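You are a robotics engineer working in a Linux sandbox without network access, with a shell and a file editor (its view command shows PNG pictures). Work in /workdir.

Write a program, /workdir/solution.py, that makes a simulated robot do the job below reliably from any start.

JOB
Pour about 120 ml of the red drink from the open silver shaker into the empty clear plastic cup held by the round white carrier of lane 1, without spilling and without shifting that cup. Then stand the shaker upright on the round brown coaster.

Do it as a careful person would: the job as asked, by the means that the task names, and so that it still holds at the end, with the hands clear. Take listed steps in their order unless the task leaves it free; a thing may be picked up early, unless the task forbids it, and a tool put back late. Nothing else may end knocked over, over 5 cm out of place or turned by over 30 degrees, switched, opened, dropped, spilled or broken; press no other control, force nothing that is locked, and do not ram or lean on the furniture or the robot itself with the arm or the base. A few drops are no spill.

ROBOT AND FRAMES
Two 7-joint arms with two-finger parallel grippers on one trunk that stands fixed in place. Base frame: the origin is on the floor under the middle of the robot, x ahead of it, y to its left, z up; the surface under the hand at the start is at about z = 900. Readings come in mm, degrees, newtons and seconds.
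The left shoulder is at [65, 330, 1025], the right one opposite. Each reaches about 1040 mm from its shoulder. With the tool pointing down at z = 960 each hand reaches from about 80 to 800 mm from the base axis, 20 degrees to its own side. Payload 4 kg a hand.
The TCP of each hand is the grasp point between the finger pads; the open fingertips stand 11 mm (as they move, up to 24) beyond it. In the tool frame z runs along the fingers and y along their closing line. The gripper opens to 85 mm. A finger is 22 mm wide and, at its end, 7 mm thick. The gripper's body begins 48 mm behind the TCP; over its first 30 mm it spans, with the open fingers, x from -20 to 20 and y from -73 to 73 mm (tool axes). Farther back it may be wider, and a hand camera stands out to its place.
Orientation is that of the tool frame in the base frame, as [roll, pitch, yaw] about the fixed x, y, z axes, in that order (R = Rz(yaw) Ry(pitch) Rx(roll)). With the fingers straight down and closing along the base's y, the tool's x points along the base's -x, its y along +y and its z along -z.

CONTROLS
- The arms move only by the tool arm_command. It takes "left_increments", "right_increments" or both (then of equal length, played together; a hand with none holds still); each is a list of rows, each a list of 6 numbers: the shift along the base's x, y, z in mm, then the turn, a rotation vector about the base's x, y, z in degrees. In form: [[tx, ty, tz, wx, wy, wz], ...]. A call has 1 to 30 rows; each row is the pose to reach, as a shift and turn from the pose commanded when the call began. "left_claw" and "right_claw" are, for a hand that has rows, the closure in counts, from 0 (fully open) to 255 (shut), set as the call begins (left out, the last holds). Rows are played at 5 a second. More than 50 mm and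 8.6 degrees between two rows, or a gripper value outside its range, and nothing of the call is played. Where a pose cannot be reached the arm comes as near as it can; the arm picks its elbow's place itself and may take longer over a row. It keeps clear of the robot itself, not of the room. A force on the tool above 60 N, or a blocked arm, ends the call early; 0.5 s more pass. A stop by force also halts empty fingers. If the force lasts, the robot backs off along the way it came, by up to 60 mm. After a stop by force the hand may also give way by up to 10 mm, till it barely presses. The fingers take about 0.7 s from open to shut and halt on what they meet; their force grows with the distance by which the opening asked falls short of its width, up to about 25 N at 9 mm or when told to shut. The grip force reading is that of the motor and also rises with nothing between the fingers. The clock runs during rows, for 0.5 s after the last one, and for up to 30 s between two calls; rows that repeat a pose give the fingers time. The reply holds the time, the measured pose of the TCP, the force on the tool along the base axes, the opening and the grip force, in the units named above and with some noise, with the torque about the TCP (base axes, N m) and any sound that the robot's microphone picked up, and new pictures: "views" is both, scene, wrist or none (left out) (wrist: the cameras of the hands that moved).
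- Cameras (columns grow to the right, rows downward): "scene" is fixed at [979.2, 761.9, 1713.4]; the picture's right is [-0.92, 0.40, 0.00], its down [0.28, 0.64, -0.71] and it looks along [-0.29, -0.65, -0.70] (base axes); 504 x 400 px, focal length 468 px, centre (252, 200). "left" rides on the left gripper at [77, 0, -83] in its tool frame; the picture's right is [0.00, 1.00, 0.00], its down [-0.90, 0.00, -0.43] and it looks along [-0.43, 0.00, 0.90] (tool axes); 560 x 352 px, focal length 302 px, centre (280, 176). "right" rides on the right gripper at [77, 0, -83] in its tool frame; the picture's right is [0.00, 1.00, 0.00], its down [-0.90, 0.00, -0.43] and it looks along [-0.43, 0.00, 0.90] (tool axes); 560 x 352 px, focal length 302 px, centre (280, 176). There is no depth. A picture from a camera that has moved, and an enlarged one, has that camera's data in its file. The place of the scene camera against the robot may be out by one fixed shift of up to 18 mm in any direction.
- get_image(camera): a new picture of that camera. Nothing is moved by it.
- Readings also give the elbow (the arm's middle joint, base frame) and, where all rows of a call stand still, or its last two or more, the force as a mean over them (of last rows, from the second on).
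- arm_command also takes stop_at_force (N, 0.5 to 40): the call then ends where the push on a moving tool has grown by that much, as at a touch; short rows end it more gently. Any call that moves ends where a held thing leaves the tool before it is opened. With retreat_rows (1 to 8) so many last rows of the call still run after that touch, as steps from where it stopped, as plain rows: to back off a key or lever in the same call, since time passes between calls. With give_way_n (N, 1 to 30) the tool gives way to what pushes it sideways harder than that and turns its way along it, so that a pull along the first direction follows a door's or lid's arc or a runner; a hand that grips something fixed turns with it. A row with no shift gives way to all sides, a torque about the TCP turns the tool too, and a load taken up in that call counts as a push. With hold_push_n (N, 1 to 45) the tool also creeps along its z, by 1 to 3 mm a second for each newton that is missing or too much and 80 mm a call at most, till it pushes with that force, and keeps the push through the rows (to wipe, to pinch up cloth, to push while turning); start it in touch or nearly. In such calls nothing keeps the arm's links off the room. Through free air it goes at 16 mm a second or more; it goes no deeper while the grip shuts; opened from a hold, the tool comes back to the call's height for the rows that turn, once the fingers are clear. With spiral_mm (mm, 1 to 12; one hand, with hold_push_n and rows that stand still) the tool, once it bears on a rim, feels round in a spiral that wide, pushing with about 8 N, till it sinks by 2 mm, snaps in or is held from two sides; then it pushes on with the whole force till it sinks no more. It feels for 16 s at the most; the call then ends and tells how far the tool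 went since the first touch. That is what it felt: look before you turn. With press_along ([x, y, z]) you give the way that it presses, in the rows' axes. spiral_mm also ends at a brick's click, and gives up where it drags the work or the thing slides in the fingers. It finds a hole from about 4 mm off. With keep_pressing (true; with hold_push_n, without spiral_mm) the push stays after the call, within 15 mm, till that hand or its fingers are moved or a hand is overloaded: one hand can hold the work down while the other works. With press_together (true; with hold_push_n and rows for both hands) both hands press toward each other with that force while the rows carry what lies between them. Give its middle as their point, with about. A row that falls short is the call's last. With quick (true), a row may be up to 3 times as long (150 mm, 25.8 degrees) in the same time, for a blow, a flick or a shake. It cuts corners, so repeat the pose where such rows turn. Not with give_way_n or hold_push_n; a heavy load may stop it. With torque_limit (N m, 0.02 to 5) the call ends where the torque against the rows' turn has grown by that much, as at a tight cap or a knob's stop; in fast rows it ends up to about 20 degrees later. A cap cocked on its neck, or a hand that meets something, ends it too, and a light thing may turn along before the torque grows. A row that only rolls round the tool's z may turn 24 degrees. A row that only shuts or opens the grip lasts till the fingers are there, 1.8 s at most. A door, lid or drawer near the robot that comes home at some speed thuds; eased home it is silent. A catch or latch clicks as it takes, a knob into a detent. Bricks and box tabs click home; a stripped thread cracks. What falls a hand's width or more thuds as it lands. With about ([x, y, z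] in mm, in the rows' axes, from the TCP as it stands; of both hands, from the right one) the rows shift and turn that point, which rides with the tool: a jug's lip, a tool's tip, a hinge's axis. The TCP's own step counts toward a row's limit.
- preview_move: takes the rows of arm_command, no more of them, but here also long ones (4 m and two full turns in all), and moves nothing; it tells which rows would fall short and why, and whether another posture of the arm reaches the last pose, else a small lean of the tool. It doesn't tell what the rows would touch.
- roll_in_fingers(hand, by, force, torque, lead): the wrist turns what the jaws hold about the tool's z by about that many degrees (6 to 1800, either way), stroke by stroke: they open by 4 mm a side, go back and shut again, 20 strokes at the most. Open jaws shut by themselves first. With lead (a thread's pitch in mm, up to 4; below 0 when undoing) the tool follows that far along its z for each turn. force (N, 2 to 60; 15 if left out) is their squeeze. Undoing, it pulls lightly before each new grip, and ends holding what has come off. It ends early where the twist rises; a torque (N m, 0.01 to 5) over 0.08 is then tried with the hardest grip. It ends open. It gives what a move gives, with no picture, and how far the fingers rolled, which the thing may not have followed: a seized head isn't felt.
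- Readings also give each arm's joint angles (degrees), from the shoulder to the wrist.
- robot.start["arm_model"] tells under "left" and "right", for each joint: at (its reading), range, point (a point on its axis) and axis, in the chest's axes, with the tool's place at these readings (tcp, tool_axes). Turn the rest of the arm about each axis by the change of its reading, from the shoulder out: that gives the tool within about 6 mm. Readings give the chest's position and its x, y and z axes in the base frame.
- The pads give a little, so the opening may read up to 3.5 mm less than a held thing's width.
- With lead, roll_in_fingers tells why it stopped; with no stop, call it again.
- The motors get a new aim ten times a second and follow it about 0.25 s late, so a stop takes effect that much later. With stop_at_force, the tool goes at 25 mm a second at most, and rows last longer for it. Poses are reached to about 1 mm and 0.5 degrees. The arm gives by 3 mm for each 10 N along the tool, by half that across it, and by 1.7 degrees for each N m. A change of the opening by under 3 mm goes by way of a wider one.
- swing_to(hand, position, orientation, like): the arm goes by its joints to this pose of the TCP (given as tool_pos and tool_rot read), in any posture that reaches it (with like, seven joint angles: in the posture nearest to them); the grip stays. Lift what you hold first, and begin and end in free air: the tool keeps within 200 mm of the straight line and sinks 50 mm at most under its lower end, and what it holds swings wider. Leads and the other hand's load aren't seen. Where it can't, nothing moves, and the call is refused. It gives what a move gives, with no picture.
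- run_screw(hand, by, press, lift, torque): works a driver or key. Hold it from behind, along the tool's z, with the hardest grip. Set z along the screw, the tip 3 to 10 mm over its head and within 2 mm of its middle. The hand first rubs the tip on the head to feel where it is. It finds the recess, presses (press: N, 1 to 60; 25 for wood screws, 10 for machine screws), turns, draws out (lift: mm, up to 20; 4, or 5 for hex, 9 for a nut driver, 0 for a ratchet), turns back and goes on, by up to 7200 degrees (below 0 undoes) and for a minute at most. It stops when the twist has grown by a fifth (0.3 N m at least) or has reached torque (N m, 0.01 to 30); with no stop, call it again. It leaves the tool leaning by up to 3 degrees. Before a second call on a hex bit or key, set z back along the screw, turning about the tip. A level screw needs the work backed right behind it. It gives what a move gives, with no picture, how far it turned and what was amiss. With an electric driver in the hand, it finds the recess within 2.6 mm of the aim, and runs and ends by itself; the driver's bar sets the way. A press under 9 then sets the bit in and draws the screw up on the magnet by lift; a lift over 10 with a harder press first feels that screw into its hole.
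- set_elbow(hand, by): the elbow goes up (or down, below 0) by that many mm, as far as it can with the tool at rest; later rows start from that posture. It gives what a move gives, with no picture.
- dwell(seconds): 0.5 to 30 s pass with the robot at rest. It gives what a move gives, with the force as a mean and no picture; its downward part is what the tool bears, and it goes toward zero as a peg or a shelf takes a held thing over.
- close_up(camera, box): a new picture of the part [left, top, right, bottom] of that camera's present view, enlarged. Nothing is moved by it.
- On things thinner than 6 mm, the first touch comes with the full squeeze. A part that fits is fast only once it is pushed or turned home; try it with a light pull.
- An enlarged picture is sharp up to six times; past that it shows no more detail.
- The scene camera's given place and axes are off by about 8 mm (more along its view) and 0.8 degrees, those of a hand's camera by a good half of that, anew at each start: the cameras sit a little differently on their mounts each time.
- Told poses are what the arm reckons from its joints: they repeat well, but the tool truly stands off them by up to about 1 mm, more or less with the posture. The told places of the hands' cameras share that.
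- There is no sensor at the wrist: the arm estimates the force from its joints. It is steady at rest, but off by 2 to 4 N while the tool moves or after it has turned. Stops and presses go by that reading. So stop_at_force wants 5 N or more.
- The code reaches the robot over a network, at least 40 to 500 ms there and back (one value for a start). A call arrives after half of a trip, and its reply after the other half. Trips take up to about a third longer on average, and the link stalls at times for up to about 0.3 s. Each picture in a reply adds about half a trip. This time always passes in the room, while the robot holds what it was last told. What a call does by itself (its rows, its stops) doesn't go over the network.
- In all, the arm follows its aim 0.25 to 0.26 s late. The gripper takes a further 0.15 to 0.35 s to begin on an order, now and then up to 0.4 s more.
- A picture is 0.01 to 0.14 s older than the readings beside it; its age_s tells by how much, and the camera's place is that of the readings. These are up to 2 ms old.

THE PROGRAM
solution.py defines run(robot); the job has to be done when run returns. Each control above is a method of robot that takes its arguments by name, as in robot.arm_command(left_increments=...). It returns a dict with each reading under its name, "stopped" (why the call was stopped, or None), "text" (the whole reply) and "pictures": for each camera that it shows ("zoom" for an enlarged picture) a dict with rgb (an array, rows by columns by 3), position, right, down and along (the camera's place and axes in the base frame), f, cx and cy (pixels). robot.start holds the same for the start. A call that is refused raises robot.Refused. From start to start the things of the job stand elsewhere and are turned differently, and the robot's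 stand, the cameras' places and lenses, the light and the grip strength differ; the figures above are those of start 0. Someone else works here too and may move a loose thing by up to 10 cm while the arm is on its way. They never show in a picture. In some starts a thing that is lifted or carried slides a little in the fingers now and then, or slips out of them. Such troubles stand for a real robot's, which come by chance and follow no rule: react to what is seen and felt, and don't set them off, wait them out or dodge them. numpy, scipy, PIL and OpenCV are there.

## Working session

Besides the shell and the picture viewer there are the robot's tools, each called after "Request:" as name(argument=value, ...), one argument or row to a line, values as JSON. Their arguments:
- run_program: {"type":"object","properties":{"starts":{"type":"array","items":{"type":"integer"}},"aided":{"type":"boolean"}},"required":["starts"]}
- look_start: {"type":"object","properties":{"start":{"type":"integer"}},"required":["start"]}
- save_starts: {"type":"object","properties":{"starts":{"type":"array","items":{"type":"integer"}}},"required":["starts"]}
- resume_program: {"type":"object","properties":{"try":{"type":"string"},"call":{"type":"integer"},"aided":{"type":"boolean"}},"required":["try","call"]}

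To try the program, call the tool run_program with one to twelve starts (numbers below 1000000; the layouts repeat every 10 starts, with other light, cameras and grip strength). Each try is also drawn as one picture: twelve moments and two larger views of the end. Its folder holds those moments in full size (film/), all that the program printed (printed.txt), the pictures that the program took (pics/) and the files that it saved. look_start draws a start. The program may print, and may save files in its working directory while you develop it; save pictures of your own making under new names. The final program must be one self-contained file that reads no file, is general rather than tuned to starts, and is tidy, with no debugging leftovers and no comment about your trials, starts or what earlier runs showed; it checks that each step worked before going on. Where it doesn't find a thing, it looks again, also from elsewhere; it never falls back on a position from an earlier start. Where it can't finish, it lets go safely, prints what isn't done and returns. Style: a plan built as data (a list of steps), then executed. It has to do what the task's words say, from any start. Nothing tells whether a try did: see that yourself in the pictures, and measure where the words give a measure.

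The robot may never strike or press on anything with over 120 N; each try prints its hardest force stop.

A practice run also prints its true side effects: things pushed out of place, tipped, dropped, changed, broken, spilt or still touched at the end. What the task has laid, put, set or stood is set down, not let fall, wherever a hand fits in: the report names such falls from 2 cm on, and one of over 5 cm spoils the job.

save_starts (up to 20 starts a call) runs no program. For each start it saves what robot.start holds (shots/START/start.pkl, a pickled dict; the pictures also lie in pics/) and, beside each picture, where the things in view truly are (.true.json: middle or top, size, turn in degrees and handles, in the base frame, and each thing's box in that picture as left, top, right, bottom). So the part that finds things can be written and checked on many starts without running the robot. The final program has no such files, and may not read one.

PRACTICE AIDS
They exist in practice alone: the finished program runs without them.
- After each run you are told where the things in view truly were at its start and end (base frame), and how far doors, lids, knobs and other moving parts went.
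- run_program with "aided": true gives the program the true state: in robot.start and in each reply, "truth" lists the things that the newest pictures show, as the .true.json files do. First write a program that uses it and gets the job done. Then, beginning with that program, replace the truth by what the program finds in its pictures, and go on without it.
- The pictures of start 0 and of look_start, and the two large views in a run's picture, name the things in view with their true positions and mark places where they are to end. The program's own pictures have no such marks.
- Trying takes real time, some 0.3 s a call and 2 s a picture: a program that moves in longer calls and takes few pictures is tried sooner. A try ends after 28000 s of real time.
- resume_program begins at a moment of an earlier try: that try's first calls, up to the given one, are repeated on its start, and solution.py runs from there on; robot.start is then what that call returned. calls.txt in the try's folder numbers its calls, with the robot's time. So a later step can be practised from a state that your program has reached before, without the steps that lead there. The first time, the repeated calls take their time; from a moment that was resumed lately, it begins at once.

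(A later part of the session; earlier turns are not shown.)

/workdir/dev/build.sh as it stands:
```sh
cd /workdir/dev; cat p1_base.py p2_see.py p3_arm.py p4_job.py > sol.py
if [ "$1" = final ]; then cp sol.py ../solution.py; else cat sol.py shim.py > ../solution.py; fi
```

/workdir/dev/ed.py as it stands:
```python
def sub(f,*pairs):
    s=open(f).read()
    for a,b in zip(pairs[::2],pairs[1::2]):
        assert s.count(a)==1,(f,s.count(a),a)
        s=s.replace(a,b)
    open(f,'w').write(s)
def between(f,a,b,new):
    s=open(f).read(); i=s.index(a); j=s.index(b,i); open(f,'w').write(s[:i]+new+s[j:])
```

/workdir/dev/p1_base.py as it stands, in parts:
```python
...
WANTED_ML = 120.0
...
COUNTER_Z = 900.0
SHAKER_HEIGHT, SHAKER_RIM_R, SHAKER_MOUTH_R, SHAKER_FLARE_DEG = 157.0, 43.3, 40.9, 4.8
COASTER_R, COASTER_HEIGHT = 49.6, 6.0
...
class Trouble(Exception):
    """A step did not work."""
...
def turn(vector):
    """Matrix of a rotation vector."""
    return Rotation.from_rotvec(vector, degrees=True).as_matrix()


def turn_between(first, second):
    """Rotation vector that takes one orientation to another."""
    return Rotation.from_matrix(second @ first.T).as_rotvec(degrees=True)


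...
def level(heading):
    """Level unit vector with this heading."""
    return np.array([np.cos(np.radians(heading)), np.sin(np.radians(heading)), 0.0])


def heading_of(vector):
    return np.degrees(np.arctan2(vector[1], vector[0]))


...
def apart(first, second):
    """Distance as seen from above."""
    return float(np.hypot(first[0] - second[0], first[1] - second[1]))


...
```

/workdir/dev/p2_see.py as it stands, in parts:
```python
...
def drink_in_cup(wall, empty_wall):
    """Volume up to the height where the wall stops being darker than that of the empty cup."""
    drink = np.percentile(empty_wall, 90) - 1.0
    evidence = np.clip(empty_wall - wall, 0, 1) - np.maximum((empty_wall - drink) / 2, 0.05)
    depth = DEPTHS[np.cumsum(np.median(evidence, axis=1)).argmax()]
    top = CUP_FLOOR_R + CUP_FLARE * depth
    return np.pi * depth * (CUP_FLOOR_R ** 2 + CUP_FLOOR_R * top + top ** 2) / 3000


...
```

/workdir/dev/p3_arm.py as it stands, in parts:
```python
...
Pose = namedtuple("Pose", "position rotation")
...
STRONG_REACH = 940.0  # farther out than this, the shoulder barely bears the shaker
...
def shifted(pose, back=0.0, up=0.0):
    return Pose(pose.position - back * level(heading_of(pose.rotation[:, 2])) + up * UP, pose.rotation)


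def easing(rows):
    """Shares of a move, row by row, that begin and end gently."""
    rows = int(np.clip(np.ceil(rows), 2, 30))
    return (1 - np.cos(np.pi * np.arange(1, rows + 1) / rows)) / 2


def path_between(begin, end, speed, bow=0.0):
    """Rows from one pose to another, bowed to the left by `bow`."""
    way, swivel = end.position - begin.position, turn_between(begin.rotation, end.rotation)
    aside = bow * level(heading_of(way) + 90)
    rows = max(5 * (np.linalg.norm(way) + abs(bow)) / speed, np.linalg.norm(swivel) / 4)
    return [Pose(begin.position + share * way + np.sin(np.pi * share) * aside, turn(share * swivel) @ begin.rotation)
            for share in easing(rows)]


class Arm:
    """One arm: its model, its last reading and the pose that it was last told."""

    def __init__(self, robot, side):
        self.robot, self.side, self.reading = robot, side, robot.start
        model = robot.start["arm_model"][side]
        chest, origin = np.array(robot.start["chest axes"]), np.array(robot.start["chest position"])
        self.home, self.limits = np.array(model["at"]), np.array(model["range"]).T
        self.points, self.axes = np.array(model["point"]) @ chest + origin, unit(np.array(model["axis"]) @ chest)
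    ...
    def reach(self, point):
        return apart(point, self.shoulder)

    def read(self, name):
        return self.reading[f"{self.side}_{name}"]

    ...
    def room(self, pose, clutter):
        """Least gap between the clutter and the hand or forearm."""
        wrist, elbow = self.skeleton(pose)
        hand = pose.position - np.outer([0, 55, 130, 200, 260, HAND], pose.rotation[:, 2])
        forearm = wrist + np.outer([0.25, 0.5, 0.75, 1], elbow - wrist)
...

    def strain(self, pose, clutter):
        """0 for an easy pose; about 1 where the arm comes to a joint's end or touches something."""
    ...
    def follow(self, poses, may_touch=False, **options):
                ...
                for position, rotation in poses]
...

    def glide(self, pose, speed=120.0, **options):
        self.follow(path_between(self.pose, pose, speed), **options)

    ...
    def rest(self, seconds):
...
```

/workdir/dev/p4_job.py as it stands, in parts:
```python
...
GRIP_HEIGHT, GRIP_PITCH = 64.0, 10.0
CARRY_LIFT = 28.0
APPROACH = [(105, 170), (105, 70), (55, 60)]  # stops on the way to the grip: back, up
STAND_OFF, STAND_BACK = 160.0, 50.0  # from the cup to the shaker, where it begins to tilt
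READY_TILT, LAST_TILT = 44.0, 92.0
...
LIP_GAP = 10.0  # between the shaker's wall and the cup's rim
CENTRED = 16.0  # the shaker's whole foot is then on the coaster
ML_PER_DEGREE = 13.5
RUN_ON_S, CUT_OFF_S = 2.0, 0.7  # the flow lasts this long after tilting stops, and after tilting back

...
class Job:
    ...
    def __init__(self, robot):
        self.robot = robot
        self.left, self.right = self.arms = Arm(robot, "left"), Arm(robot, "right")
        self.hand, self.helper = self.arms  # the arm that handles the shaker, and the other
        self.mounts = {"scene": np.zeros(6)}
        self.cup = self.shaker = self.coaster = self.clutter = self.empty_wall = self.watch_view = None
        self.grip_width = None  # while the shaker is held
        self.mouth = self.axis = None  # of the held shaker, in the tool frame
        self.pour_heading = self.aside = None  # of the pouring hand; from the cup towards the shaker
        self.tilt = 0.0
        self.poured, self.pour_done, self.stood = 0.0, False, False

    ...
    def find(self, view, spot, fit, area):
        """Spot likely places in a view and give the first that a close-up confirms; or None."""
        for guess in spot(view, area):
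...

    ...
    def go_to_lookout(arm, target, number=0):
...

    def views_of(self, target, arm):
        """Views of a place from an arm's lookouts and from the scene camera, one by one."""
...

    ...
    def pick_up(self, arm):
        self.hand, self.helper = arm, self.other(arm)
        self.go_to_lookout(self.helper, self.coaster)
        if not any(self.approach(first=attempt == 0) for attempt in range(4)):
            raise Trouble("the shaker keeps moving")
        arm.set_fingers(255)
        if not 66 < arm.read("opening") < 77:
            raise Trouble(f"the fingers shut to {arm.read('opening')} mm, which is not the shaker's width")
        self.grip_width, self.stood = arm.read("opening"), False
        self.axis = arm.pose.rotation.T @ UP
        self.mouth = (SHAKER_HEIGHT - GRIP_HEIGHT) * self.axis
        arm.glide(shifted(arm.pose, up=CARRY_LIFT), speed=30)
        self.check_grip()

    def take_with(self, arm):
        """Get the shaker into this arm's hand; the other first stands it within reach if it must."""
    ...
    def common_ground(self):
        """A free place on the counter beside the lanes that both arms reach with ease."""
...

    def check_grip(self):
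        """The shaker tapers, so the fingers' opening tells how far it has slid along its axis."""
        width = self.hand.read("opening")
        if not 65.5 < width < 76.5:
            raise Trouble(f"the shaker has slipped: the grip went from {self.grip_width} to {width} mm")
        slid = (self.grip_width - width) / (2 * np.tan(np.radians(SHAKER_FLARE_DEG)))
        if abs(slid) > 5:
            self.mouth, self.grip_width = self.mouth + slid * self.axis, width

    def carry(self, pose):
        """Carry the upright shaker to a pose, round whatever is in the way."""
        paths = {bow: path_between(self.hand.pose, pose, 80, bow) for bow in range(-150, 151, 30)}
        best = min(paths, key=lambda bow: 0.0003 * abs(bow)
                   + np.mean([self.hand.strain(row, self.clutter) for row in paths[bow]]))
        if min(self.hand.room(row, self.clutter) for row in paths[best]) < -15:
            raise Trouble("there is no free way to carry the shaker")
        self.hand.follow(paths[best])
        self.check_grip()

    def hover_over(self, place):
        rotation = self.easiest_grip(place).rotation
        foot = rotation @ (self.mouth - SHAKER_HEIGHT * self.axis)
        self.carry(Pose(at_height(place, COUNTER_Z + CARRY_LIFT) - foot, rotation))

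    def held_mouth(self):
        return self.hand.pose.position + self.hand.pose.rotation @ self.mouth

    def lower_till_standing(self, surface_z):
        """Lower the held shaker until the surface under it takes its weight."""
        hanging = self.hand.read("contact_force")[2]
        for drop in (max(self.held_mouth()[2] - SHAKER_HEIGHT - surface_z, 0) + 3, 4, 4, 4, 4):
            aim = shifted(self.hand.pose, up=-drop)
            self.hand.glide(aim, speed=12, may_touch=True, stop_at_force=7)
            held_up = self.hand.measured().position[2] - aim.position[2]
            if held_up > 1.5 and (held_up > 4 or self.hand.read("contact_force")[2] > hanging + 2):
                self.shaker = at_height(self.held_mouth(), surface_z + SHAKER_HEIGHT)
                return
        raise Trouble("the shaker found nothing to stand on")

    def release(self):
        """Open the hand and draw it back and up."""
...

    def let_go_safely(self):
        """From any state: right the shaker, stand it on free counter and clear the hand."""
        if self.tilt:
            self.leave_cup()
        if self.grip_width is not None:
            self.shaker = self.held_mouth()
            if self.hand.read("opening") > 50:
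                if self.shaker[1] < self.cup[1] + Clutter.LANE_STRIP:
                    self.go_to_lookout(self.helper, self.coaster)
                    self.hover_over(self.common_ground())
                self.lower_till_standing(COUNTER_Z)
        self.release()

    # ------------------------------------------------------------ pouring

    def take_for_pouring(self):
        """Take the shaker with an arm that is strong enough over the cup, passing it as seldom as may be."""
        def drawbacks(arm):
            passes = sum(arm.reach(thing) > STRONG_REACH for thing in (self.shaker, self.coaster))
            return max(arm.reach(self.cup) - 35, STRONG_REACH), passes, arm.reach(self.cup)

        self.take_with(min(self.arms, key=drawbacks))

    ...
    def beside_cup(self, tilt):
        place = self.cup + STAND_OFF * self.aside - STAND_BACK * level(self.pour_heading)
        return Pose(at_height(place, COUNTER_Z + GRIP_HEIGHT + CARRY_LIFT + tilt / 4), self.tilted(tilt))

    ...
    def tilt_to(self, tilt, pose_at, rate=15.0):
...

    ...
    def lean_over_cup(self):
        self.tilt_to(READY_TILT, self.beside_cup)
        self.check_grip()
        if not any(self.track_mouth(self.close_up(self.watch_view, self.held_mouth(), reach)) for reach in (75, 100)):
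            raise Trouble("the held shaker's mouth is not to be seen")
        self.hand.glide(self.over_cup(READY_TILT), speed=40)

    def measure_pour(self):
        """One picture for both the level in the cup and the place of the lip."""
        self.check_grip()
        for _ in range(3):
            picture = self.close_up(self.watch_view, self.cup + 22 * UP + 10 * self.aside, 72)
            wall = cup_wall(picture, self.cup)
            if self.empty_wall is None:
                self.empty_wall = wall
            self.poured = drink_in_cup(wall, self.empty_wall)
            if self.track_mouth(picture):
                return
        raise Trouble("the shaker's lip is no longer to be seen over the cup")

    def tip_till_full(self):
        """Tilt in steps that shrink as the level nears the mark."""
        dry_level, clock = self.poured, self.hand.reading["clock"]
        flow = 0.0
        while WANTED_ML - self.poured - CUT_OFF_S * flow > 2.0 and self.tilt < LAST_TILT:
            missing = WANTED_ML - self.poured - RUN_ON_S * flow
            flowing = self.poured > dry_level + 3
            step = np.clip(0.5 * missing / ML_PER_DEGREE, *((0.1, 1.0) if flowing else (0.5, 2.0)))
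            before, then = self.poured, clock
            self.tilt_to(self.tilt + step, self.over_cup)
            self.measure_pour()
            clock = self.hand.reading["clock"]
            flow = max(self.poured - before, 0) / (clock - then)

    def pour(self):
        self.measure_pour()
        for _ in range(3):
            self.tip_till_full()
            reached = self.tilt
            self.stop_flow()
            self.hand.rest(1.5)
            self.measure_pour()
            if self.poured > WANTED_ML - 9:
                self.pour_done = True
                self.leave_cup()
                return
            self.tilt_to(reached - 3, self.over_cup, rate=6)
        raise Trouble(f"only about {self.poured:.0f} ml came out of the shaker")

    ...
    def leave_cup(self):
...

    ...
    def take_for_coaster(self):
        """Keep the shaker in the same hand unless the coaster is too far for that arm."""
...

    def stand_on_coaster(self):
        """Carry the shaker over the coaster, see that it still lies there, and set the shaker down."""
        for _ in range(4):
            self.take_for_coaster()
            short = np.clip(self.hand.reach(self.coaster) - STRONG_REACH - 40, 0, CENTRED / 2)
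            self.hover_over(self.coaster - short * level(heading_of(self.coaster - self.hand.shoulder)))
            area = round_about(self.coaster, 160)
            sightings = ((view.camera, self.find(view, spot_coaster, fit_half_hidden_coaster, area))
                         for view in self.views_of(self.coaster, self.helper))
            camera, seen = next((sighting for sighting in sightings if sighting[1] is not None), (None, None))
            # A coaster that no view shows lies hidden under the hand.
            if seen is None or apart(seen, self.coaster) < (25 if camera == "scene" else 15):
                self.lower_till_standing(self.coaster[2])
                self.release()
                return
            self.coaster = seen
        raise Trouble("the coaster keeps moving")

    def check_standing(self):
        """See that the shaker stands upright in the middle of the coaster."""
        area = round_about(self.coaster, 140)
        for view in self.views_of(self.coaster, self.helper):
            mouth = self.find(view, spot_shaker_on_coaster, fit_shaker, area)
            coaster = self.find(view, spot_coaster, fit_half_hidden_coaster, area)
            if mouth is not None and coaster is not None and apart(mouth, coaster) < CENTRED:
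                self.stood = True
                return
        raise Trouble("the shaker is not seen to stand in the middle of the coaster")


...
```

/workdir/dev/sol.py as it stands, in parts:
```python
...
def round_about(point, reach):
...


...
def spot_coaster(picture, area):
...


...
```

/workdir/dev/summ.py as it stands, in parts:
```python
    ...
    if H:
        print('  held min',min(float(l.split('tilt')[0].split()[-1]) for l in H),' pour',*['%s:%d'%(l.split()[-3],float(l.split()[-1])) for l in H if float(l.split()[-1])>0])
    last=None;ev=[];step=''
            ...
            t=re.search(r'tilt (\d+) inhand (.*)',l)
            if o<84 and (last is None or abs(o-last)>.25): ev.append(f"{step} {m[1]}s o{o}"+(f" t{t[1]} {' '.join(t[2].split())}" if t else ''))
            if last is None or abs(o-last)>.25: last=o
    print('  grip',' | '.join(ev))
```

```bash
cd /workdir/dev; python3 - <<'EOF'
from ed import *
sub('p2_see.py','(empty_wall - drink) / 2, 0.05)','(empty_wall - drink) / 2, 0.1)')
between('p3_arm.py','def path_between','class Arm','''def pose_between(begin, end, share, bow=0.0):
    """Pose part of the way from one to another, on a path that is bowed to the left by `bow`."""
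    way = end.position - begin.position
    aside = np.sin(np.pi * share) * bow * level(heading_of(way) + 90)
    return Pose(begin.position + share * way + aside,
                turn(share * turn_between(begin.rotation, end.rotation)) @ begin.rotation)


def pieces(begin, end, length, angle):
    """How many pieces of at most this length and angle make up a move."""
    return max(np.linalg.norm(end.position - begin.position) / length,
               np.linalg.norm(turn_between(begin.rotation, end.rotation)) / angle)


''')
sub('p3_arm.py','''        self.follow(path_between(self.pose, pose, speed), **options)''',
'''        shares = easing(pieces(self.pose, pose, speed / 5, 4))
        self.follow([pose_between(self.pose, pose, share) for share in shares], **options)''')
between('p4_job.py','    def check_grip','    def hover_over','''    def check_grip(self):
        """The shaker tapers, so the fingers' opening tells how far it has slid along its axis."""
        width = self.hand.read("opening")
        if width < 60:
            self.shaker, self.grip_width = self.held_mouth(), None
            raise Trouble("the shaker has slipped out of the fingers")
        slid = (self.grip_width - width) / WIDTH_PER_MM
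        if abs(slid) > 5:
            self.mouth, self.grip_width = self.mouth + slid * self.axis, width

    def check_carried(self):
        self.check_grip()
        if self.foot_height() < CARRY_LIFT - 12:
            raise Trouble("the shaker has slid down in the fingers")

    def check_fit_to_pour(self):
        """With the fingers too near the mouth they would brush the cup; too near the foot, lose the shaker."""
        self.check_grip()
        if not GRIP_HEIGHT - 25 < self.held_height() < GRIP_HEIGHT + 12:
            raise Trouble("the shaker has slid too far in the fingers")

    def carry(self, pose):
        """Carry the upright shaker round whatever is in the way, feeling the grip after each short stretch."""
        def path(bow):
            count = int(pieces(self.hand.pose, pose, STRETCH, 12) + abs(bow) / STRETCH) + 1
            return [pose_between(self.hand.pose, pose, (number + 1) / count, bow) for number in range(count)]

        def effort(bow):
            stops = [pose_between(self.hand.pose, pose, share, bow) for share in np.linspace(0, 1, 25)]
            return 0.0003 * abs(bow) + np.mean([self.hand.strain(stop, self.clutter)
                                                + 0.005 * max(100 - apart(stop.position, self.coaster), 0)
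                                                for stop in stops])

        stops = path(min(range(-180, 181, 30), key=effort))
        if min(self.hand.room(stop, self.clutter) for stop in stops) < -15:
            raise Trouble("there is no free way to carry the shaker")
        for stop in stops:
            over_slot = min(abs(end.position[1] - self.cup[1]) for end in (self.hand.pose, stop)) < 60
            self.hand.glide(stop, speed=55, **({"stop_at_force": 12} if over_slot else {}))
            self.check_carried()

''')
sub('p4_job.py','''    def lower_till_standing(''','''    def held_height(self):
        """How far above its foot the fingers hold the shaker."""
        return SHAKER_HEIGHT - self.mouth @ self.axis

    def foot_height(self):
        return self.held_mouth()[2] - SHAKER_HEIGHT - COUNTER_Z

    def lower_till_standing(''',
'''max(self.held_mouth()[2] - SHAKER_HEIGHT - surface_z, 0)''','''max(COUNTER_Z + self.foot_height() - surface_z, 0)''',
'''speed=30)
        self.check_grip()''','''speed=30)
        self.check_carried()''',
'''CARRY_LIFT = 28.0
APPROACH = [(105, 170)''','''WIDTH_PER_MM = 0.14  # growth of the fingers' opening up the shaker
CARRY_LIFT, STRETCH = 24.0, 55.0
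APPROACH = [(105, 200)''',
'''COUNTER_Z + GRIP_HEIGHT + CARRY_LIFT + tilt / 4''','''COUNTER_Z + CARRY_LIFT + self.held_height() + tilt / 3''',
'''        self.tilt_to(READY_TILT, self.beside_cup)
        self.check_grip()
''','''        self.hand.rest(0.5)
        self.check_fit_to_pour()
        self.tilt_to(READY_TILT, self.beside_cup)
        self.check_fit_to_pour()
''',
'''the place of the lip."""
        self.check_grip()''','''the place of the lip."""
        self.check_fit_to_pour()''',
'''        self.take_with(min(self.arms, key=drawbacks))''','''        self.pourer = self.pourer or min(self.arms, key=drawbacks)
        self.take_with(self.pourer)''',
'''        self.pour_heading = self.aside = None  # of the pouring hand; from the cup towards the shaker''',
'''        self.pourer = self.pour_heading = None
        self.aside = None  # from the cup towards the pouring hand''')
between('p4_job.py','    def let_go_safely','    # ------------------------------------------------------------ pouring','''    def stand_down(self):
        """Right the held shaker and stand it on the nearest counter that is free."""
        if self.tilt:
            self.leave_cup()
        if self.grip_width is None:
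            return
        self.check_grip()
        place = self.held_mouth()
        if place[1] < self.cup[1] + 130 or CENTRED < apart(place, self.coaster) < COASTER_R + 40:
            self.hand.glide(shifted(self.hand.pose, up=CARRY_LIFT - self.foot_height()), speed=30)
            self.go_to_lookout(self.helper, self.coaster)
            self.hover_over(self.common_ground())
        self.lower_till_standing(COUNTER_Z)

    def let_go_safely(self):
        for _ in range(3):
            try:
                self.stand_down()
                break
            except Trouble as trouble:
                print(f"Could not stand the shaker down: {trouble}")
        self.release()

''')
EOF
sh build.sh; python3 -c "import sol"; grep -A12 '== stand' ../runs/008_start0/log.txt | cut -c1-120
```

```text
== stand it on the coaster
148.5 r [ 772.3 -230.1 1145. ] h34 err [ 0.1 -0.3 -0.1] [ -11   31   -3   96   68  -47 -133] Fz 1.6 o 85.2  
154.2 r [ 645.7 -210.3 1163. ] h48 err [ 0.5 -0.3  0.2] [-17  24   0 110  75 -68 -44] Fz 1.8 o 85.2  
158.4 l [1052.7  259.2  993.3] h12 err [-0.1  0.2 -1.6] [ 16  75  24  33 -96 -15  69] Fz 0.0 o 71.6  sh [1055.0, 260.0, 
162.1 r [ 719.2  -71.3 1265.2] h44 err [ 0.2  0.1 -0.5] [  6  20  -1  87  88 -36 -78] Fz 1.1 o 85.2  
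166.7 r [ 779.3 -216.  1203. ] h59 err [ 0.5 -0.1  0.1] [-16  42  -1  67  90 -73 -71] Fz 2.7 o 85.2  
171.4 l [1052.7  259.2  968.3] h12 err [ 0.1 -0.1  3.2] [ 17  77  26  32 -94 -16  64] Fz 3.6 o 71.6  sh [1056.0, 260.0, 
173.6 l [1052.7  259.2  968.3] h12 err [ 0.1 -0.1  3.1] [ 17  77  26  32 -94 -16  64] Fz 1.6 o 85.2  sh [1056.0, 260.0, 
176.6 l [ 950.   237.5 1003.3] h12 err [-0.2 -0.7  0.2] [ 28  61  29  69 -51 -23  17] Fz -0.1 o 85.2  sh [1056.0, 260.0,
179.4 l [ 950.   237.5 1138.3] h12 err [ 0.1 -0.3  0.1] [ 40  60  63  63 -71   4  20] Fz 0.3 o 85.2  sh [1056.0, 260.0, 
== check that it stands
182.5 r [ 645.7 -210.3 1163. ] h48 err [ 0.1 -0.1  0.3] [-17  24  -1 110  76 -68 -44] Fz 3.1 o 85.2  
    fit_shaker right [1052.9  253.6 1066.9] 0.71
```

Request:
run_program(
  starts=[9,8,1,2,4,7],
  aided=true,
)

```text
start 9: the program ran to its end; ended at 195 s after 120 calls; force stops 0; side effects: none; picture: runs/011_start9/film.png
truly, at the start (base frame, mm): steel shaker middle [576.0, 326.0, 979.0], turned -145.0 degrees; plastic cup middle [990.0, -124.0, 937.0], turned -28.0 degrees; coaster middle [760.0, 135.0, 903.0], turned 43.0 degrees; first lane key middle [295.0, -118.0, 904.0], slid to -0.0 (shut 0.0, open 3.0); cup of red drink middle [538.0, 555.0, 941.0], turned -70.0 degrees; second lane key middle [295.0, -387.0, 904.0], slid to -0.0 (shut 0.0, open 3.0)
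truly, at the end (base frame, mm): steel shaker middle [758.0, 136.0, 985.0], turned -172.0 degrees; plastic cup middle [990.0, -124.0, 937.0], turned -28.0 degrees; coaster middle [760.0, 135.0, 903.0], turned 43.0 degrees; cup of red drink middle [538.0, 555.0, 941.0], turned -70.0 degrees
truly, parts that move: first lane key slides from 0 (shut) to 3 (open) mm: -0 at the start, -0 to -0 on the way, -0 at the end; second lane key slides from 0 (shut) to 3 (open) mm: -0 at the start, -0 to -0 on the way, -0 at the end; second cup carrier slides from 0 (shut) to 609 (open) mm: 0 at the start, 0 to 0 on the way, 0 at the end; first cup carrier slides from 0 (shut) to 641 (open) mm: 0 at the start, 0 to 0 on the way, 0 at the end; third cup carrier slides from 0 (shut) to 591 (open) mm: 0 at the start, 0 to 0 on the way, 0 at the end
The cup holds about 126 ml.
The shaker stands on the coaster.

start 8: the program ran to its end; ended at 222 s after 138 calls; force stops 0; side effects: none; picture: runs/011_start8/film.png
truly, at the start (base frame, mm): steel shaker middle [689.0, 297.0, 979.0], turned 176.0 degrees; plastic cup middle [990.0, -74.0, 937.0], turned -28.0 degrees; coaster middle [819.0, 362.0, 903.0], turned 135.0 degrees; first lane key middle [295.0, -68.0, 904.0], slid to -0.0 (shut 0.0, open 3.0); second lane key middle [295.0, -337.0, 904.0], slid to -0.0 (shut 0.0, open 3.0)
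truly, at the end (base frame, mm): steel shaker middle [825.0, 364.0, 985.0], turned -113.0 degrees; plastic cup middle [990.0, -74.0, 937.0], turned -28.0 degrees; coaster middle [819.0, 362.0, 903.0], turned 135.0 degrees; second lane key middle [295.0, -337.0, 904.0], slid to -0.0 (shut 0.0, open 3.0)
truly, parts that move: first lane key slides from 0 (shut) to 3 (open) mm: -0 at the start, -0 to -0 on the way, -0 at the end; second lane key slides from 0 (shut) to 3 (open) mm: -0 at the start, -0 to -0 on the way, -0 at the end; second cup carrier slides from 0 (shut) to 609 (open) mm: 0 at the start, 0 to 0 on the way, 0 at the end; first cup carrier slides from 0 (shut) to 641 (open) mm: 0 at the start, 0 to 0 on the way, 0 at the end; third cup carrier slides from 0 (shut) to 591 (open) mm: 0 at the start, 0 to 0 on the way, 0 at the end
The cup holds about 124 ml.
The shaker stands on the coaster.

start 1: the program ran to its end; ended at 196 s after 112 calls; force stops 0; side effects: none; picture: runs/011_start1/film.png
truly, at the start (base frame, mm): steel shaker middle [587.0, 188.0, 979.0], turned -83.0 degrees; plastic cup middle [940.0, -124.0, 937.0], turned -28.0 degrees; coaster middle [730.0, 179.0, 903.0], turned 34.0 degrees; first lane key middle [245.0, -118.0, 904.0], slid to -0.0 (shut 0.0, open 3.0); cup of red drink middle [525.0, 457.0, 941.0], turned -70.0 degrees; second lane key middle [245.0, -387.0, 904.0], slid to -0.0 (shut 0.0, open 3.0)
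truly, at the end (base frame, mm): steel shaker middle [728.0, 177.0, 985.0], turned -91.0 degrees; plastic cup middle [940.0, -124.0, 937.0], turned -28.0 degrees; coaster middle [730.0, 179.0, 903.0], turned 34.0 degrees; cup of red drink middle [525.0, 457.0, 941.0], turned -70.0 degrees
truly, parts that move: first lane key slides from 0 (shut) to 3 (open) mm: -0 at the start, -0 to -0 on the way, -0 at the end; second lane key slides from 0 (shut) to 3 (open) mm: -0 at the start, -0 to -0 on the way, -0 at the end; second cup carrier slides from 0 (shut) to 609 (open) mm: 0 at the start, 0 to 0 on the way, 0 at the end; first cup carrier slides from 0 (shut) to 641 (open) mm: 0 at the start, 0 to 0 on the way, 0 at the end; third cup carrier slides from 0 (shut) to 591 (open) mm: 0 at the start, 0 to 0 on the way, 0 at the end
The cup holds about 124 ml.
The shaker stands on the coaster.

start 2: the program ran to its end; ended at 213 s after 111 calls; force stops 0; side effects: none; picture: runs/011_start2/film.png
truly, at the start (base frame, mm): steel shaker middle [697.0, 113.0, 979.0], turned -160.0 degrees; plastic cup middle [940.0, -124.0, 937.0], turned -28.0 degrees; coaster middle [874.0, 91.0, 903.0], turned -144.0 degrees; first lane key middle [245.0, -118.0, 904.0], slid to -0.0 (shut 0.0, open 3.0); second lane key middle [245.0, -387.0, 904.0], slid to -0.0 (shut 0.0, open 3.0); cup of red drink middle [525.0, 442.0, 941.0], turned -70.0 degrees
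truly, at the end (base frame, mm): steel shaker middle [875.0, 92.0, 985.0], turned -168.0 degrees; plastic cup middle [940.0, -124.0, 937.0], turned -28.0 degrees; coaster middle [874.0, 91.0, 903.0], turned -144.0 degrees; first cup carrier middle [940.0, -124.0, 868.0], slid to 0.0 (shut 0.0, open 641.0)
truly, parts that move: first lane key slides from 0 (shut) to 3 (open) mm: -0 at the start, -0 to -0 on the way, -0 at the end; second lane key slides from 0 (shut) to 3 (open) mm: -0 at the start, -0 to -0 on the way, -0 at the end; second cup carrier slides from 0 (shut) to 609 (open) mm: 0 at the start, 0 to 0 on the way, 0 at the end; first cup carrier slides from 0 (shut) to 641 (open) mm: 0 at the start, 0 to 0 on the way, 0 at the end; third cup carrier slides from 0 (shut) to 591 (open) mm: 0 at the start, 0 to 0 on the way, 0 at the end
The cup holds about 124 ml.
The shaker stands on the coaster.

start 4: the program ran to its end; ended at 249 s after 141 calls; force stops 0; side effects: none; picture: runs/011_start4/film.png
truly, at the start (base frame, mm): steel shaker middle [581.0, 158.0, 979.0], turned -19.0 degrees; plastic cup middle [940.0, -124.0, 937.0], turned -28.0 degrees; coaster middle [718.0, 84.0, 903.0], turned -66.0 degrees; first lane key middle [245.0, -118.0, 904.0], slid to -0.0 (shut 0.0, open 3.0); cup of red drink middle [525.0, 463.0, 941.0], turned -70.0 degrees; second lane key middle [245.0, -387.0, 904.0], slid to -0.0 (shut 0.0, open 3.0)
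truly, at the end (base frame, mm): steel shaker middle [718.0, 85.0, 985.0], turned -45.0 degrees; plastic cup middle [940.0, -124.0, 937.0], turned -28.0 degrees; coaster middle [718.0, 84.0, 903.0], turned -66.0 degrees
truly, parts that move: first lane key slides from 0 (shut) to 3 (open) mm: -0 at the start, -0 to -0 on the way, -0 at the end; second lane key slides from 0 (shut) to 3 (open) mm: -0 at the start, -0 to -0 on the way, -0 at the end; second cup carrier slides from 0 (shut) to 609 (open) mm: 0 at the start, 0 to 0 on the way, 0 at the end; first cup carrier slides from 0 (shut) to 641 (open) mm: 0 at the start, 0 to 0 on the way, 0 at the end; third cup carrier slides from 0 (shut) to 591 (open) mm: 0 at the start, 0 to 0 on the way, 0 at the end
Could not take the shaker: the shaker has slid down in the fingers
The cup holds about 129 ml.
The shaker stands on the coaster.

start 7: the program ran to its end; ended at 259 s after 141 calls; force stops 0; side effects: none; picture: runs/011_start7/film.png
truly, at the start (base frame, mm): steel shaker middle [573.0, 375.0, 979.0], turned -81.0 degrees; plastic cup middle [940.0, -124.0, 937.0], turned -28.0 degrees; coaster middle [888.0, 223.0, 903.0], turned -69.0 degrees; first lane key middle [245.0, -118.0, 904.0], slid to -0.0 (shut 0.0, open 3.0)
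truly, at the end (base frame, mm): steel shaker middle [891.0, 223.0, 985.0], turned -90.0 degrees; plastic cup middle [940.0, -124.0, 937.0], turned -28.0 degrees; coaster middle [888.0, 223.0, 903.0], turned -69.0 degrees; cup of red drink middle [696.0, 555.0, 941.0], turned -70.0 degrees; first cup carrier middle [940.0, -124.0, 868.0], slid to 0.0 (shut 0.0, open 641.0)
truly, parts that move: first lane key slides from 0 (shut) to 3 (open) mm: -0 at the start, -0 to -0 on the way, -0 at the end; second cup carrier slides from 0 (shut) to 609 (open) mm: 0 at the start, 0 to 0 on the way, 0 at the end; first cup carrier slides from 0 (shut) to 641 (open) mm: 0 at the start, 0 to 0 on the way, 0 at the end; third cup carrier slides from 0 (shut) to 591 (open) mm: 0 at the start, 0 to 0 on the way, 0 at the end
The cup holds about 125 ml.
The shaker stands on the coaster.
```

```bash
cd /workdir/dev; python3 summ.py 011
```

```text
# 011_start1
  seen cup:.61,.85 sha:.99,1.0,.85,.82,.99 coa:.72,1.0,.56,.71
  held min 0.88  pour 58.0:22 63.0:15 66.0:18 67.0:23 68.0:33 69.0:33 70.0:34 71.0:79 71.1:90 71.7:93 72.6:108 72.7:116 44.0:124
  grip take 57.9s o71.2 t0 [12.9 0.6 -0.8]
# 011_start2
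  seen cup:.61,.85 sha:1.0,1.0,.9,.78,.93 coa:.19,1.0,1.0,.58,.72
  held min 0.88  pour 60.0:12 67.0:20 68.0:36 69.0:34 70.0:65 70.7:76 71.7:90 72.2:95 73.0:108 73.1:118 44.0:124
  grip take 64.3s o72.8 t0 [14.3 0. -1.4] | pour 135.9s o72.4 t72 [14.4 0.6 -1.3]
# 011_start4
  seen cup:.14,.62,.82 sha:.96,1.0,.89,.83,.93,1.0,.83,.85,1.0,.94 coa:.92,1.0,.86,1.0,.57,.71
  held min 0.9  pour 68.0:20 69.0:31 70.0:31 71.0:65 71.2:72 72.2:80 73.2:95 73.3:101 73.7:109 73.8:110 74.1:119 44.0:128
  grip take 60.5s o71.1 t0 [14.8 0.1 -3.4] | take 62.6s o75.2 t3 [-10.2 1.6 -1.6] | !! Trouble('the shaker has slid down in the fingers') | take 118.5s o72.6 t0 [15. 0. -2.] | bring 121.8s o71.4 t1 [16.3 -0.1 -1.9] | lean 156.2s o70.7 t43 [16.6 -0. -1.6] | stand 208.6s o69.9 t0 [19.6 0.6 -1.7] | stand 216.0s o69.5 t1 [22.6 -0.1 -2. ] | stand 221.0s o68.4 t1 [30. 0.4 -2.9]
# 011_start7
  seen cup:.61,.76 sha:1.0,.99,.97,.92,1.0,.85,.71,.88 coa:1.0,1.0,.75
  held min 0.78  pour 66.0:12 67.0:19 68.0:32 69.0:36 70.0:69 70.4:86 70.9:97 71.4:108 71.5:111 71.7:112 71.9:118 44.0:125
  grip take 62.8s o72.3 t0 [15.6 0.7 -1.2] | take 64.4s o72.0 t0 [15.5 0.6 -1.2] | bring 93.8s o70.5 t1 [18.5 0.8 0.1] | lean 107.5s o69.6 t43 [24.1 1.5 0.4] | pour 131.9s o68.4 t69 [29.5 1.1 -0.6] | pour 134.4s o68.1 t70 [32.5 1.3 -0.5] | stand 221.8s o72.9 t0 [13.9 -1.1 -0.5]
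# 011_start8
  seen cup:.67,.85 sha:1.0,1.0,.97,.9,.96,.89,.82,.89 coa:.94,.85,.78,.76
  held min 0.85  pour 60.0:21 61.0:34 62.0:21 65.0:9 66.0:23 67.0:24 68.0:32 69.0:34 70.0:62 70.6:77 71.2:87 71.8:102 71.9:103 72.5:115 44.0:124
  grip take 58.9s o71.6 t0 [15.5 -0.9 -1.2] | pour 120.6s o71.2 t71 [15.5 0.3 -1.7] | stand 152.4s o69.9 t1 [20.7 -1.1 -1.8] | stand 194.5s o72.8 t0 [11.8 0.7 1.8]
# 011_start9
  seen cup:.62,.81 sha:1.0,1.0,.93,.83,.97 coa:1.0,1.0,.53,.71
  held min 0.78  pour 54.0:12 55.0:14 56.0:13 57.0:12 58.0:11 59.0:19 60.0:14 63.0:19 66.0:20 67.0:33 68.0:33 69.0:55 70.0:69 71.0:89 71.2:95 71.8:107 71.9:110 72.1:116 44.0:126
  grip take 59.1s o72.4 t0 [13.8 1.2 -0.8] | bring 67.7s o71.5 t1 [15.4 1.7 -1.4] | pour 140.4s o70.8 t73 [15.9 1.4 -1.7] | pour 147.2s o69.6 t44 [21.9 0.9 -1.4] | stand 170.8s o69.2 t0 [24.5 1.6 -2.1] | stand 179.3s o68.7 t1 [26.9 1.8 -2.2]
```

```bash
cd /workdir/dev; python3 - <<'EOF'
from ed import *
sub('p4_job.py','''RUN_ON_S, CUT_OFF_S = 2.0, 0.7  # the flow lasts this long after tilting stops, and after tilting back''',
'''RUN_ON_S = 2.0  # the flow lasts this long after tilting stops
CUT_OFF_ML = WANTED_ML - 9.0  # the rest follows while the shaker tilts back''',
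'''while WANTED_ML - self.poured - CUT_OFF_S * flow > 2.0 and''','''while self.poured < CUT_OFF_ML and''',
'''missing = WANTED_ML - self.poured''','''missing = (WANTED_ML + CUT_OFF_ML) / 2 - self.poured''',
'''self.poured > WANTED_ML - 9''','''self.poured > CUT_OFF_ML''',
'CENTRED = 16.0','CENTRED = 18.0','CENTRED / 2','CENTRED / 3')
between('p4_job.py','    def stand_on_coaster','    def check_standing','''    def coaster_has_moved(self):
        """Look for the coaster round the hovering shaker. One that no view shows lies under the hand."""
        def spot(view, area):
            return [*spot_coaster(view, area), self.coaster]

        for view in self.views_of(self.coaster, self.helper):
            seen = self.find(view, spot, fit_half_hidden_coaster, round_about(self.coaster, 160))
            if seen is not None:
                moved = apart(seen, self.coaster) > (25 if view.camera == "scene" else 10)
                if moved:
                    self.coaster = seen
                return moved
        return False

    def stand_on_coaster(self):
        """Carry the shaker over the coaster, see that it still lies there, and set the shaker down."""
        for _ in range(5):
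            self.take_for_coaster()
            short = np.clip(self.hand.reach(self.coaster) - STRONG_REACH - 40, 0, CENTRED / 3)
            self.hover_over(self.coaster - short * level(heading_of(self.coaster - self.hand.shoulder)))
            if not self.coaster_has_moved():
                self.lower_till_standing(self.coaster[2])
                self.release()
                return
        raise Trouble("the coaster keeps moving")

''')
sub('summ.py',"if float(l.split()[-1])>0]","if float(l.split()[-1])>60]","abs(o-last)>.25): ev","abs(o-last)>.9): ev","abs(o-last)>.25: last","abs(o-last)>.9: last")
EOF
sh build.sh; python3 -c "import sol"
```

```text
(no output)
```

Request:
run_program(
  starts=[20,21,22,23,24,25,26,27,28,29],
  aided=true,
)

```text
start 20: the program ran to its end; ended at 161 s after 105 calls; force stops 0; side effects: none; picture: runs/012_start20/film.png
truly, at the start (base frame, mm): steel shaker middle [775.0, 391.0, 979.0], turned -124.0 degrees; plastic cup middle [940.0, -74.0, 937.0], turned -28.0 degrees; coaster middle [1067.0, 258.0, 903.0], turned -115.0 degrees; first lane key middle [245.0, -68.0, 904.0], slid to -0.0 (shut 0.0, open 3.0); second lane key middle [245.0, -337.0, 904.0], slid to -0.0 (shut 0.0, open 3.0)
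truly, at the end (base frame, mm): steel shaker middle [1060.0, 259.0, 985.0], turned -128.0 degrees; plastic cup middle [940.0, -74.0, 937.0], turned -28.0 degrees; coaster middle [1067.0, 258.0, 903.0], turned -115.0 degrees; second cup carrier middle [910.0, -325.0, 868.0], slid to 0.0 (shut 0.0, open 609.0); first cup carrier middle [940.0, -74.0, 868.0], slid to 0.0 (shut 0.0, open 641.0)
truly, parts that move: first lane key slides from 0 (shut) to 3 (open) mm: -0 at the start, -0 to -0 on the way, -0 at the end; second lane key slides from 0 (shut) to 3 (open) mm: -0 at the start, -0 to -0 on the way, -0 at the end; second cup carrier slides from 0 (shut) to 609 (open) mm: 0 at the start, 0 to 0 on the way, 0 at the end; first cup carrier slides from 0 (shut) to 641 (open) mm: 0 at the start, 0 to 0 on the way, 0 at the end; third cup carrier slides from 0 (shut) to 591 (open) mm: 0 at the start, 0 to 0 on the way, 0 at the end
The cup holds about 122 ml.
The shaker stands on the coaster.

start 21: the program ran to its end; ended at 179 s after 132 calls; force stops 0; side effects: none; picture: runs/012_start21/film.png
truly, at the start (base frame, mm): steel shaker middle [587.0, 188.0, 979.0], turned -83.0 degrees; plastic cup middle [940.0, -124.0, 937.0], turned -28.0 degrees; coaster middle [730.0, 179.0, 903.0], turned 34.0 degrees; first lane key middle [245.0, -118.0, 904.0], slid to -0.0 (shut 0.0, open 3.0); cup of red drink middle [525.0, 457.0, 941.0], turned -70.0 degrees; second lane key middle [245.0, -387.0, 904.0], slid to -0.0 (shut 0.0, open 3.0)
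truly, at the end (base frame, mm): steel shaker middle [725.0, 175.0, 985.0], turned -91.0 degrees; plastic cup middle [940.0, -124.0, 937.0], turned -28.0 degrees; coaster middle [730.0, 179.0, 903.0], turned 34.0 degrees; cup of red drink middle [525.0, 457.0, 941.0], turned -70.0 degrees
truly, parts that move: first lane key slides from 0 (shut) to 3 (open) mm: -0 at the start, -0 to -0 on the way, -0 at the end; second lane key slides from 0 (shut) to 3 (open) mm: -0 at the start, -0 to -0 on the way, -0 at the end; second cup carrier slides from 0 (shut) to 609 (open) mm: 0 at the start, 0 to 0 on the way, 0 at the end; first cup carrier slides from 0 (shut) to 641 (open) mm: 0 at the start, 0 to 0 on the way, 0 at the end; third cup carrier slides from 0 (shut) to 591 (open) mm: 0 at the start, 0 to 0 on the way, 0 at the end
The cup holds about 120 ml.
The shaker stands on the coaster.

start 22: the program ran to its end; ended at 244 s after 152 calls; force stops 0; side effects: none; picture: runs/012_start22/film.png
truly, at the start (base frame, mm): steel shaker middle [697.0, 113.0, 979.0], turned -160.0 degrees; plastic cup middle [940.0, -124.0, 937.0], turned -28.0 degrees; coaster middle [874.0, 91.0, 903.0], turned -144.0 degrees; first lane key middle [245.0, -118.0, 904.0], slid to -0.0 (shut 0.0, open 3.0); second lane key middle [245.0, -387.0, 904.0], slid to -0.0 (shut 0.0, open 3.0); cup of red drink middle [525.0, 442.0, 941.0], turned -70.0 degrees
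truly, at the end (base frame, mm): steel shaker middle [876.0, 90.0, 985.0], turned -179.0 degrees; plastic cup middle [940.0, -124.0, 937.0], turned -28.0 degrees; coaster middle [875.0, 91.0, 903.0], turned -144.0 degrees; first cup carrier middle [940.0, -124.0, 868.0], slid to 0.0 (shut 0.0, open 641.0); cup of red drink middle [525.0, 442.0, 941.0], turned -70.0 degrees
truly, parts that move: first lane key slides from 0 (shut) to 3 (open) mm: -0 at the start, -0 to -0 on the way, -0 at the end; second lane key slides from 0 (shut) to 3 (open) mm: -0 at the start, -0 to -0 on the way, -0 at the end; second cup carrier slides from 0 (shut) to 609 (open) mm: 0 at the start, 0 to 0 on the way, 0 at the end; first cup carrier slides from 0 (shut) to 641 (open) mm: 0 at the start, 0 to 0 on the way, 0 at the end; third cup carrier slides from 0 (shut) to 591 (open) mm: 0 at the start, 0 to 0 on the way, 0 at the end
Could not bring it to the cup: the shaker has slid down in the fingers
The cup holds about 123 ml.
The shaker stands on the coaster.

start 23: the program ran to its end; ended at 180 s after 126 calls; force stops 0; side effects: none; picture: runs/012_start23/film.png
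truly, at the start (base frame, mm): steel shaker middle [492.0, 303.0, 979.0], turned 156.0 degrees; plastic cup middle [940.0, -124.0, 937.0], turned -28.0 degrees; coaster middle [739.0, 269.0, 903.0], turned 178.0 degrees; first lane key middle [245.0, -118.0, 904.0], slid to -0.0 (shut 0.0, open 3.0); second lane key middle [245.0, -387.0, 904.0], slid to -0.0 (shut 0.0, open 3.0)
truly, at the end (base frame, mm): steel shaker middle [742.0, 270.0, 985.0], turned 142.0 degrees; plastic cup middle [940.0, -124.0, 937.0], turned -28.0 degrees; coaster middle [739.0, 269.0, 903.0], turned 178.0 degrees
truly, parts that move: first lane key slides from 0 (shut) to 3 (open) mm: -0 at the start, -0 to -0 on the way, -0 at the end; second lane key slides from 0 (shut) to 3 (open) mm: -0 at the start, -0 to -0 on the way, -0 at the end; second cup carrier slides from 0 (shut) to 609 (open) mm: 0 at the start, 0 to 0 on the way, 0 at the end; first cup carrier slides from 0 (shut) to 641 (open) mm: 0 at the start, 0 to 0 on the way, 0 at the end; third cup carrier slides from 0 (shut) to 591 (open) mm: 0 at the start, 0 to 0 on the way, 0 at the end
The cup holds about 120 ml.
The shaker stands on the coaster.

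start 24: the program ran to its end; ended at 195 s after 107 calls; force stops 0; side effects: none; picture: runs/012_start24/film.png
truly, at the start (base frame, mm): steel shaker middle [581.0, 158.0, 979.0], turned -19.0 degrees; plastic cup middle [940.0, -124.0, 937.0], turned -28.0 degrees; coaster middle [718.0, 84.0, 903.0], turned -66.0 degrees; first lane key middle [245.0, -118.0, 904.0], slid to -0.0 (shut 0.0, open 3.0); cup of red drink middle [525.0, 463.0, 941.0], turned -70.0 degrees; second lane key middle [245.0, -387.0, 904.0], slid to -0.0 (shut 0.0, open 3.0)
truly, at the end (base frame, mm): steel shaker middle [715.0, 81.0, 985.0], turned -22.0 degrees; plastic cup middle [940.0, -124.0, 937.0], turned -28.0 degrees; coaster middle [718.0, 84.0, 903.0], turned -66.0 degrees; cup of red drink middle [525.0, 463.0, 941.0], turned -70.0 degrees
truly, parts that move: first lane key slides from 0 (shut) to 3 (open) mm: -0 at the start, -0 to -0 on the way, -0 at the end; second lane key slides from 0 (shut) to 3 (open) mm: -0 at the start, -0 to -0 on the way, -0 at the end; second cup carrier slides from 0 (shut) to 609 (open) mm: 0 at the start, 0 to 0 on the way, 0 at the end; first cup carrier slides from 0 (shut) to 641 (open) mm: 0 at the start, 0 to 0 on the way, 0 at the end; third cup carrier slides from 0 (shut) to 591 (open) mm: 0 at the start, 0 to 0 on the way, 0 at the end
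The cup holds about 121 ml.
The shaker stands on the coaster.

start 25: the program ran to its end; ended at 472 s after 238 calls; force stops 0; side effects: none; picture: runs/012_start25/film.png
truly, at the start (base frame, mm): steel shaker middle [625.0, 271.0, 979.0], turned 84.0 degrees; plastic cup middle [940.0, -124.0, 937.0], turned -28.0 degrees; coaster middle [425.0, 222.0, 903.0], turned -67.0 degrees; cup of red drink middle [409.0, 555.0, 941.0], turned -70.0 degrees
truly, at the end (base frame, mm): steel shaker middle [426.0, 221.0, 985.0], turned 102.0 degrees; plastic cup middle [940.0, -124.0, 937.0], turned -28.0 degrees; coaster middle [425.0, 222.0, 903.0], turned -67.0 degrees; cup of red drink middle [409.0, 555.0, 941.0], turned -70.0 degrees; first lane key middle [245.0, -118.0, 904.0], slid to -0.0 (shut 0.0, open 3.0)
truly, parts that move: second cup carrier slides from 0 (shut) to 609 (open) mm: 0 at the start, 0 to 0 on the way, 0 at the end; first cup carrier slides from 0 (shut) to 641 (open) mm: 0 at the start, 0 to 0 on the way, 0 at the end; third cup carrier slides from 0 (shut) to 591 (open) mm: 0 at the start, 0 to 0 on the way, 0 at the end; first lane key slides from 0 (shut) to 3 (open) mm: -0 at the start, -0 to -0 on the way, -0 at the end
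Could not lean it over the cup: the shaker has slid too far in the fingers
Could not bring it to the cup: the shaker has slid down in the fingers
Could not bring it to the cup: the shaker has slid down in the fingers
The cup holds about 121 ml.
The shaker stands on the coaster.

start 26: the program ran to its end; ended at 469 s after 195 calls; force stops 0; side effects: none; picture: runs/012_start26/film.png
truly, at the start (base frame, mm): steel shaker middle [612.0, 184.0, 979.0], turned -5.0 degrees; plastic cup middle [940.0, -74.0, 937.0], turned -28.0 degrees; coaster middle [813.0, 157.0, 903.0], turned -19.0 degrees; cup of red drink middle [525.0, 533.0, 941.0], turned -70.0 degrees
truly, at the end (base frame, mm): steel shaker middle [735.0, 227.0, 979.0], turned -90.0 degrees; plastic cup middle [940.0, -74.0, 937.0], turned -28.0 degrees; coaster middle [813.0, 157.0, 903.0], turned -19.0 degrees; first cup carrier middle [940.0, -74.0, 868.0], slid to 0.0 (shut 0.0, open 641.0); second cup carrier middle [910.0, -325.0, 868.0], slid to 0.0 (shut 0.0, open 609.0)
truly, parts that move: second cup carrier slides from 0 (shut) to 609 (open) mm: 0 at the start, 0 to 0 on the way, 0 at the end; first cup carrier slides from 0 (shut) to 641 (open) mm: 0 at the start, 0 to 0 on the way, 0 at the end
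Could not watch the cup: the cup cannot be measured from close by
Could not watch the cup: the cup cannot be measured from close by
Could not take the shaker: the shaker has slid down in the fingers
Could not watch the cup: the cup cannot be measured from close by
Could not watch the cup: the cup cannot be measured from close by
Could not watch the cup: the cup cannot be measured from close by
The cup holds about 0 ml.
Not done: pouring 120 ml into the cup.
Not done: standing the shaker on the coaster.

start 27: the program ran to its end; ended at 276 s after 143 calls; force stops 0; side effects: none; picture: runs/012_start27/film.png
truly, at the start (base frame, mm): steel shaker middle [573.0, 375.0, 979.0], turned -81.0 degrees; plastic cup middle [940.0, -124.0, 937.0], turned -28.0 degrees; coaster middle [888.0, 223.0, 903.0], turned -69.0 degrees; first lane key middle [245.0, -118.0, 904.0], slid to -0.0 (shut 0.0, open 3.0)
truly, at the end (base frame, mm): steel shaker middle [890.0, 221.0, 985.0], turned -96.0 degrees; plastic cup middle [940.0, -124.0, 937.0], turned -28.0 degrees; coaster middle [888.0, 223.0, 903.0], turned -69.0 degrees; cup of red drink middle [696.0, 555.0, 941.0], turned -70.0 degrees; first cup carrier middle [940.0, -124.0, 868.0], slid to 0.0 (shut 0.0, open 641.0)
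truly, parts that move: first lane key slides from 0 (shut) to 3 (open) mm: -0 at the start, -0 to -0 on the way, -0 at the end; second cup carrier slides from 0 (shut) to 609 (open) mm: 0 at the start, 0 to 0 on the way, 0 at the end; first cup carrier slides from 0 (shut) to 641 (open) mm: 0 at the start, 0 to 0 on the way, 0 at the end; third cup carrier slides from 0 (shut) to 591 (open) mm: 0 at the start, 0 to 0 on the way, 0 at the end
The cup holds about 122 ml.
The shaker stands on the coaster.

start 28: the program ran to its end; ended at 261 s after 133 calls; force stops 0; side effects: none; picture: runs/012_start28/film.png
truly, at the start (base frame, mm): steel shaker middle [689.0, 297.0, 979.0], turned 176.0 degrees; plastic cup middle [990.0, -74.0, 937.0], turned -28.0 degrees; coaster middle [819.0, 362.0, 903.0], turned 135.0 degrees; first lane key middle [295.0, -68.0, 904.0], slid to -0.0 (shut 0.0, open 3.0); second lane key middle [295.0, -337.0, 904.0], slid to -0.0 (shut 0.0, open 3.0)
truly, at the end (base frame, mm): steel shaker middle [821.0, 362.0, 985.0], turned -152.0 degrees; plastic cup middle [990.0, -74.0, 937.0], turned -28.0 degrees; coaster middle [820.0, 362.0, 903.0], turned 135.0 degrees; cup of red drink middle [575.0, 674.0, 941.0], turned -70.0 degrees; first lane key middle [295.0, -68.0, 904.0], slid to -0.0 (shut 0.0, open 3.0); shaker lid middle [900.0, 700.0, 930.0], turned -90.0 degrees; second lane key middle [295.0, -337.0, 904.0], slid to -0.0 (shut 0.0, open 3.0)
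truly, parts that move: first lane key slides from 0 (shut) to 3 (open) mm: -0 at the start, -0 to -0 on the way, -0 at the end; second lane key slides from 0 (shut) to 3 (open) mm: -0 at the start, -0 to -0 on the way, -0 at the end; second cup carrier slides from 0 (shut) to 609 (open) mm: 0 at the start, 0 to 0 on the way, 0 at the end; first cup carrier slides from 0 (shut) to 641 (open) mm: 0 at the start, 0 to 0 on the way, 0 at the end; third cup carrier slides from 0 (shut) to 591 (open) mm: 0 at the start, 0 to 0 on the way, 0 at the end
The cup holds about 124 ml.
The shaker stands on the coaster.

start 29: the program ran to its end; ended at 187 s after 132 calls; force stops 0; side effects: none; picture: runs/012_start29/film.png
truly, at the start (base frame, mm): steel shaker middle [576.0, 326.0, 979.0], turned -145.0 degrees; plastic cup middle [990.0, -124.0, 937.0], turned -28.0 degrees; coaster middle [760.0, 135.0, 903.0], turned 43.0 degrees; first lane key middle [295.0, -118.0, 904.0], slid to -0.0 (shut 0.0, open 3.0); second lane key middle [295.0, -387.0, 904.0], slid to -0.0 (shut 0.0, open 3.0)
truly, at the end (base frame, mm): steel shaker middle [763.0, 135.0, 985.0], turned -163.0 degrees; plastic cup middle [990.0, -124.0, 937.0], turned -28.0 degrees; coaster middle [760.0, 135.0, 903.0], turned 43.0 degrees
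truly, parts that move: first lane key slides from 0 (shut) to 3 (open) mm: -0 at the start, -0 to -0 on the way, -0 at the end; second lane key slides from 0 (shut) to 3 (open) mm: -0 at the start, -0 to -0 on the way, -0 at the end; second cup carrier slides from 0 (shut) to 609 (open) mm: 0 at the start, 0 to 0 on the way, 0 at the end; first cup carrier slides from 0 (shut) to 641 (open) mm: 0 at the start, 0 to 0 on the way, 0 at the end; third cup carrier slides from 0 (shut) to 591 (open) mm: 0 at the start, 0 to 0 on the way, 0 at the end
The cup holds about 120 ml.
The shaker stands on the coaster.
```

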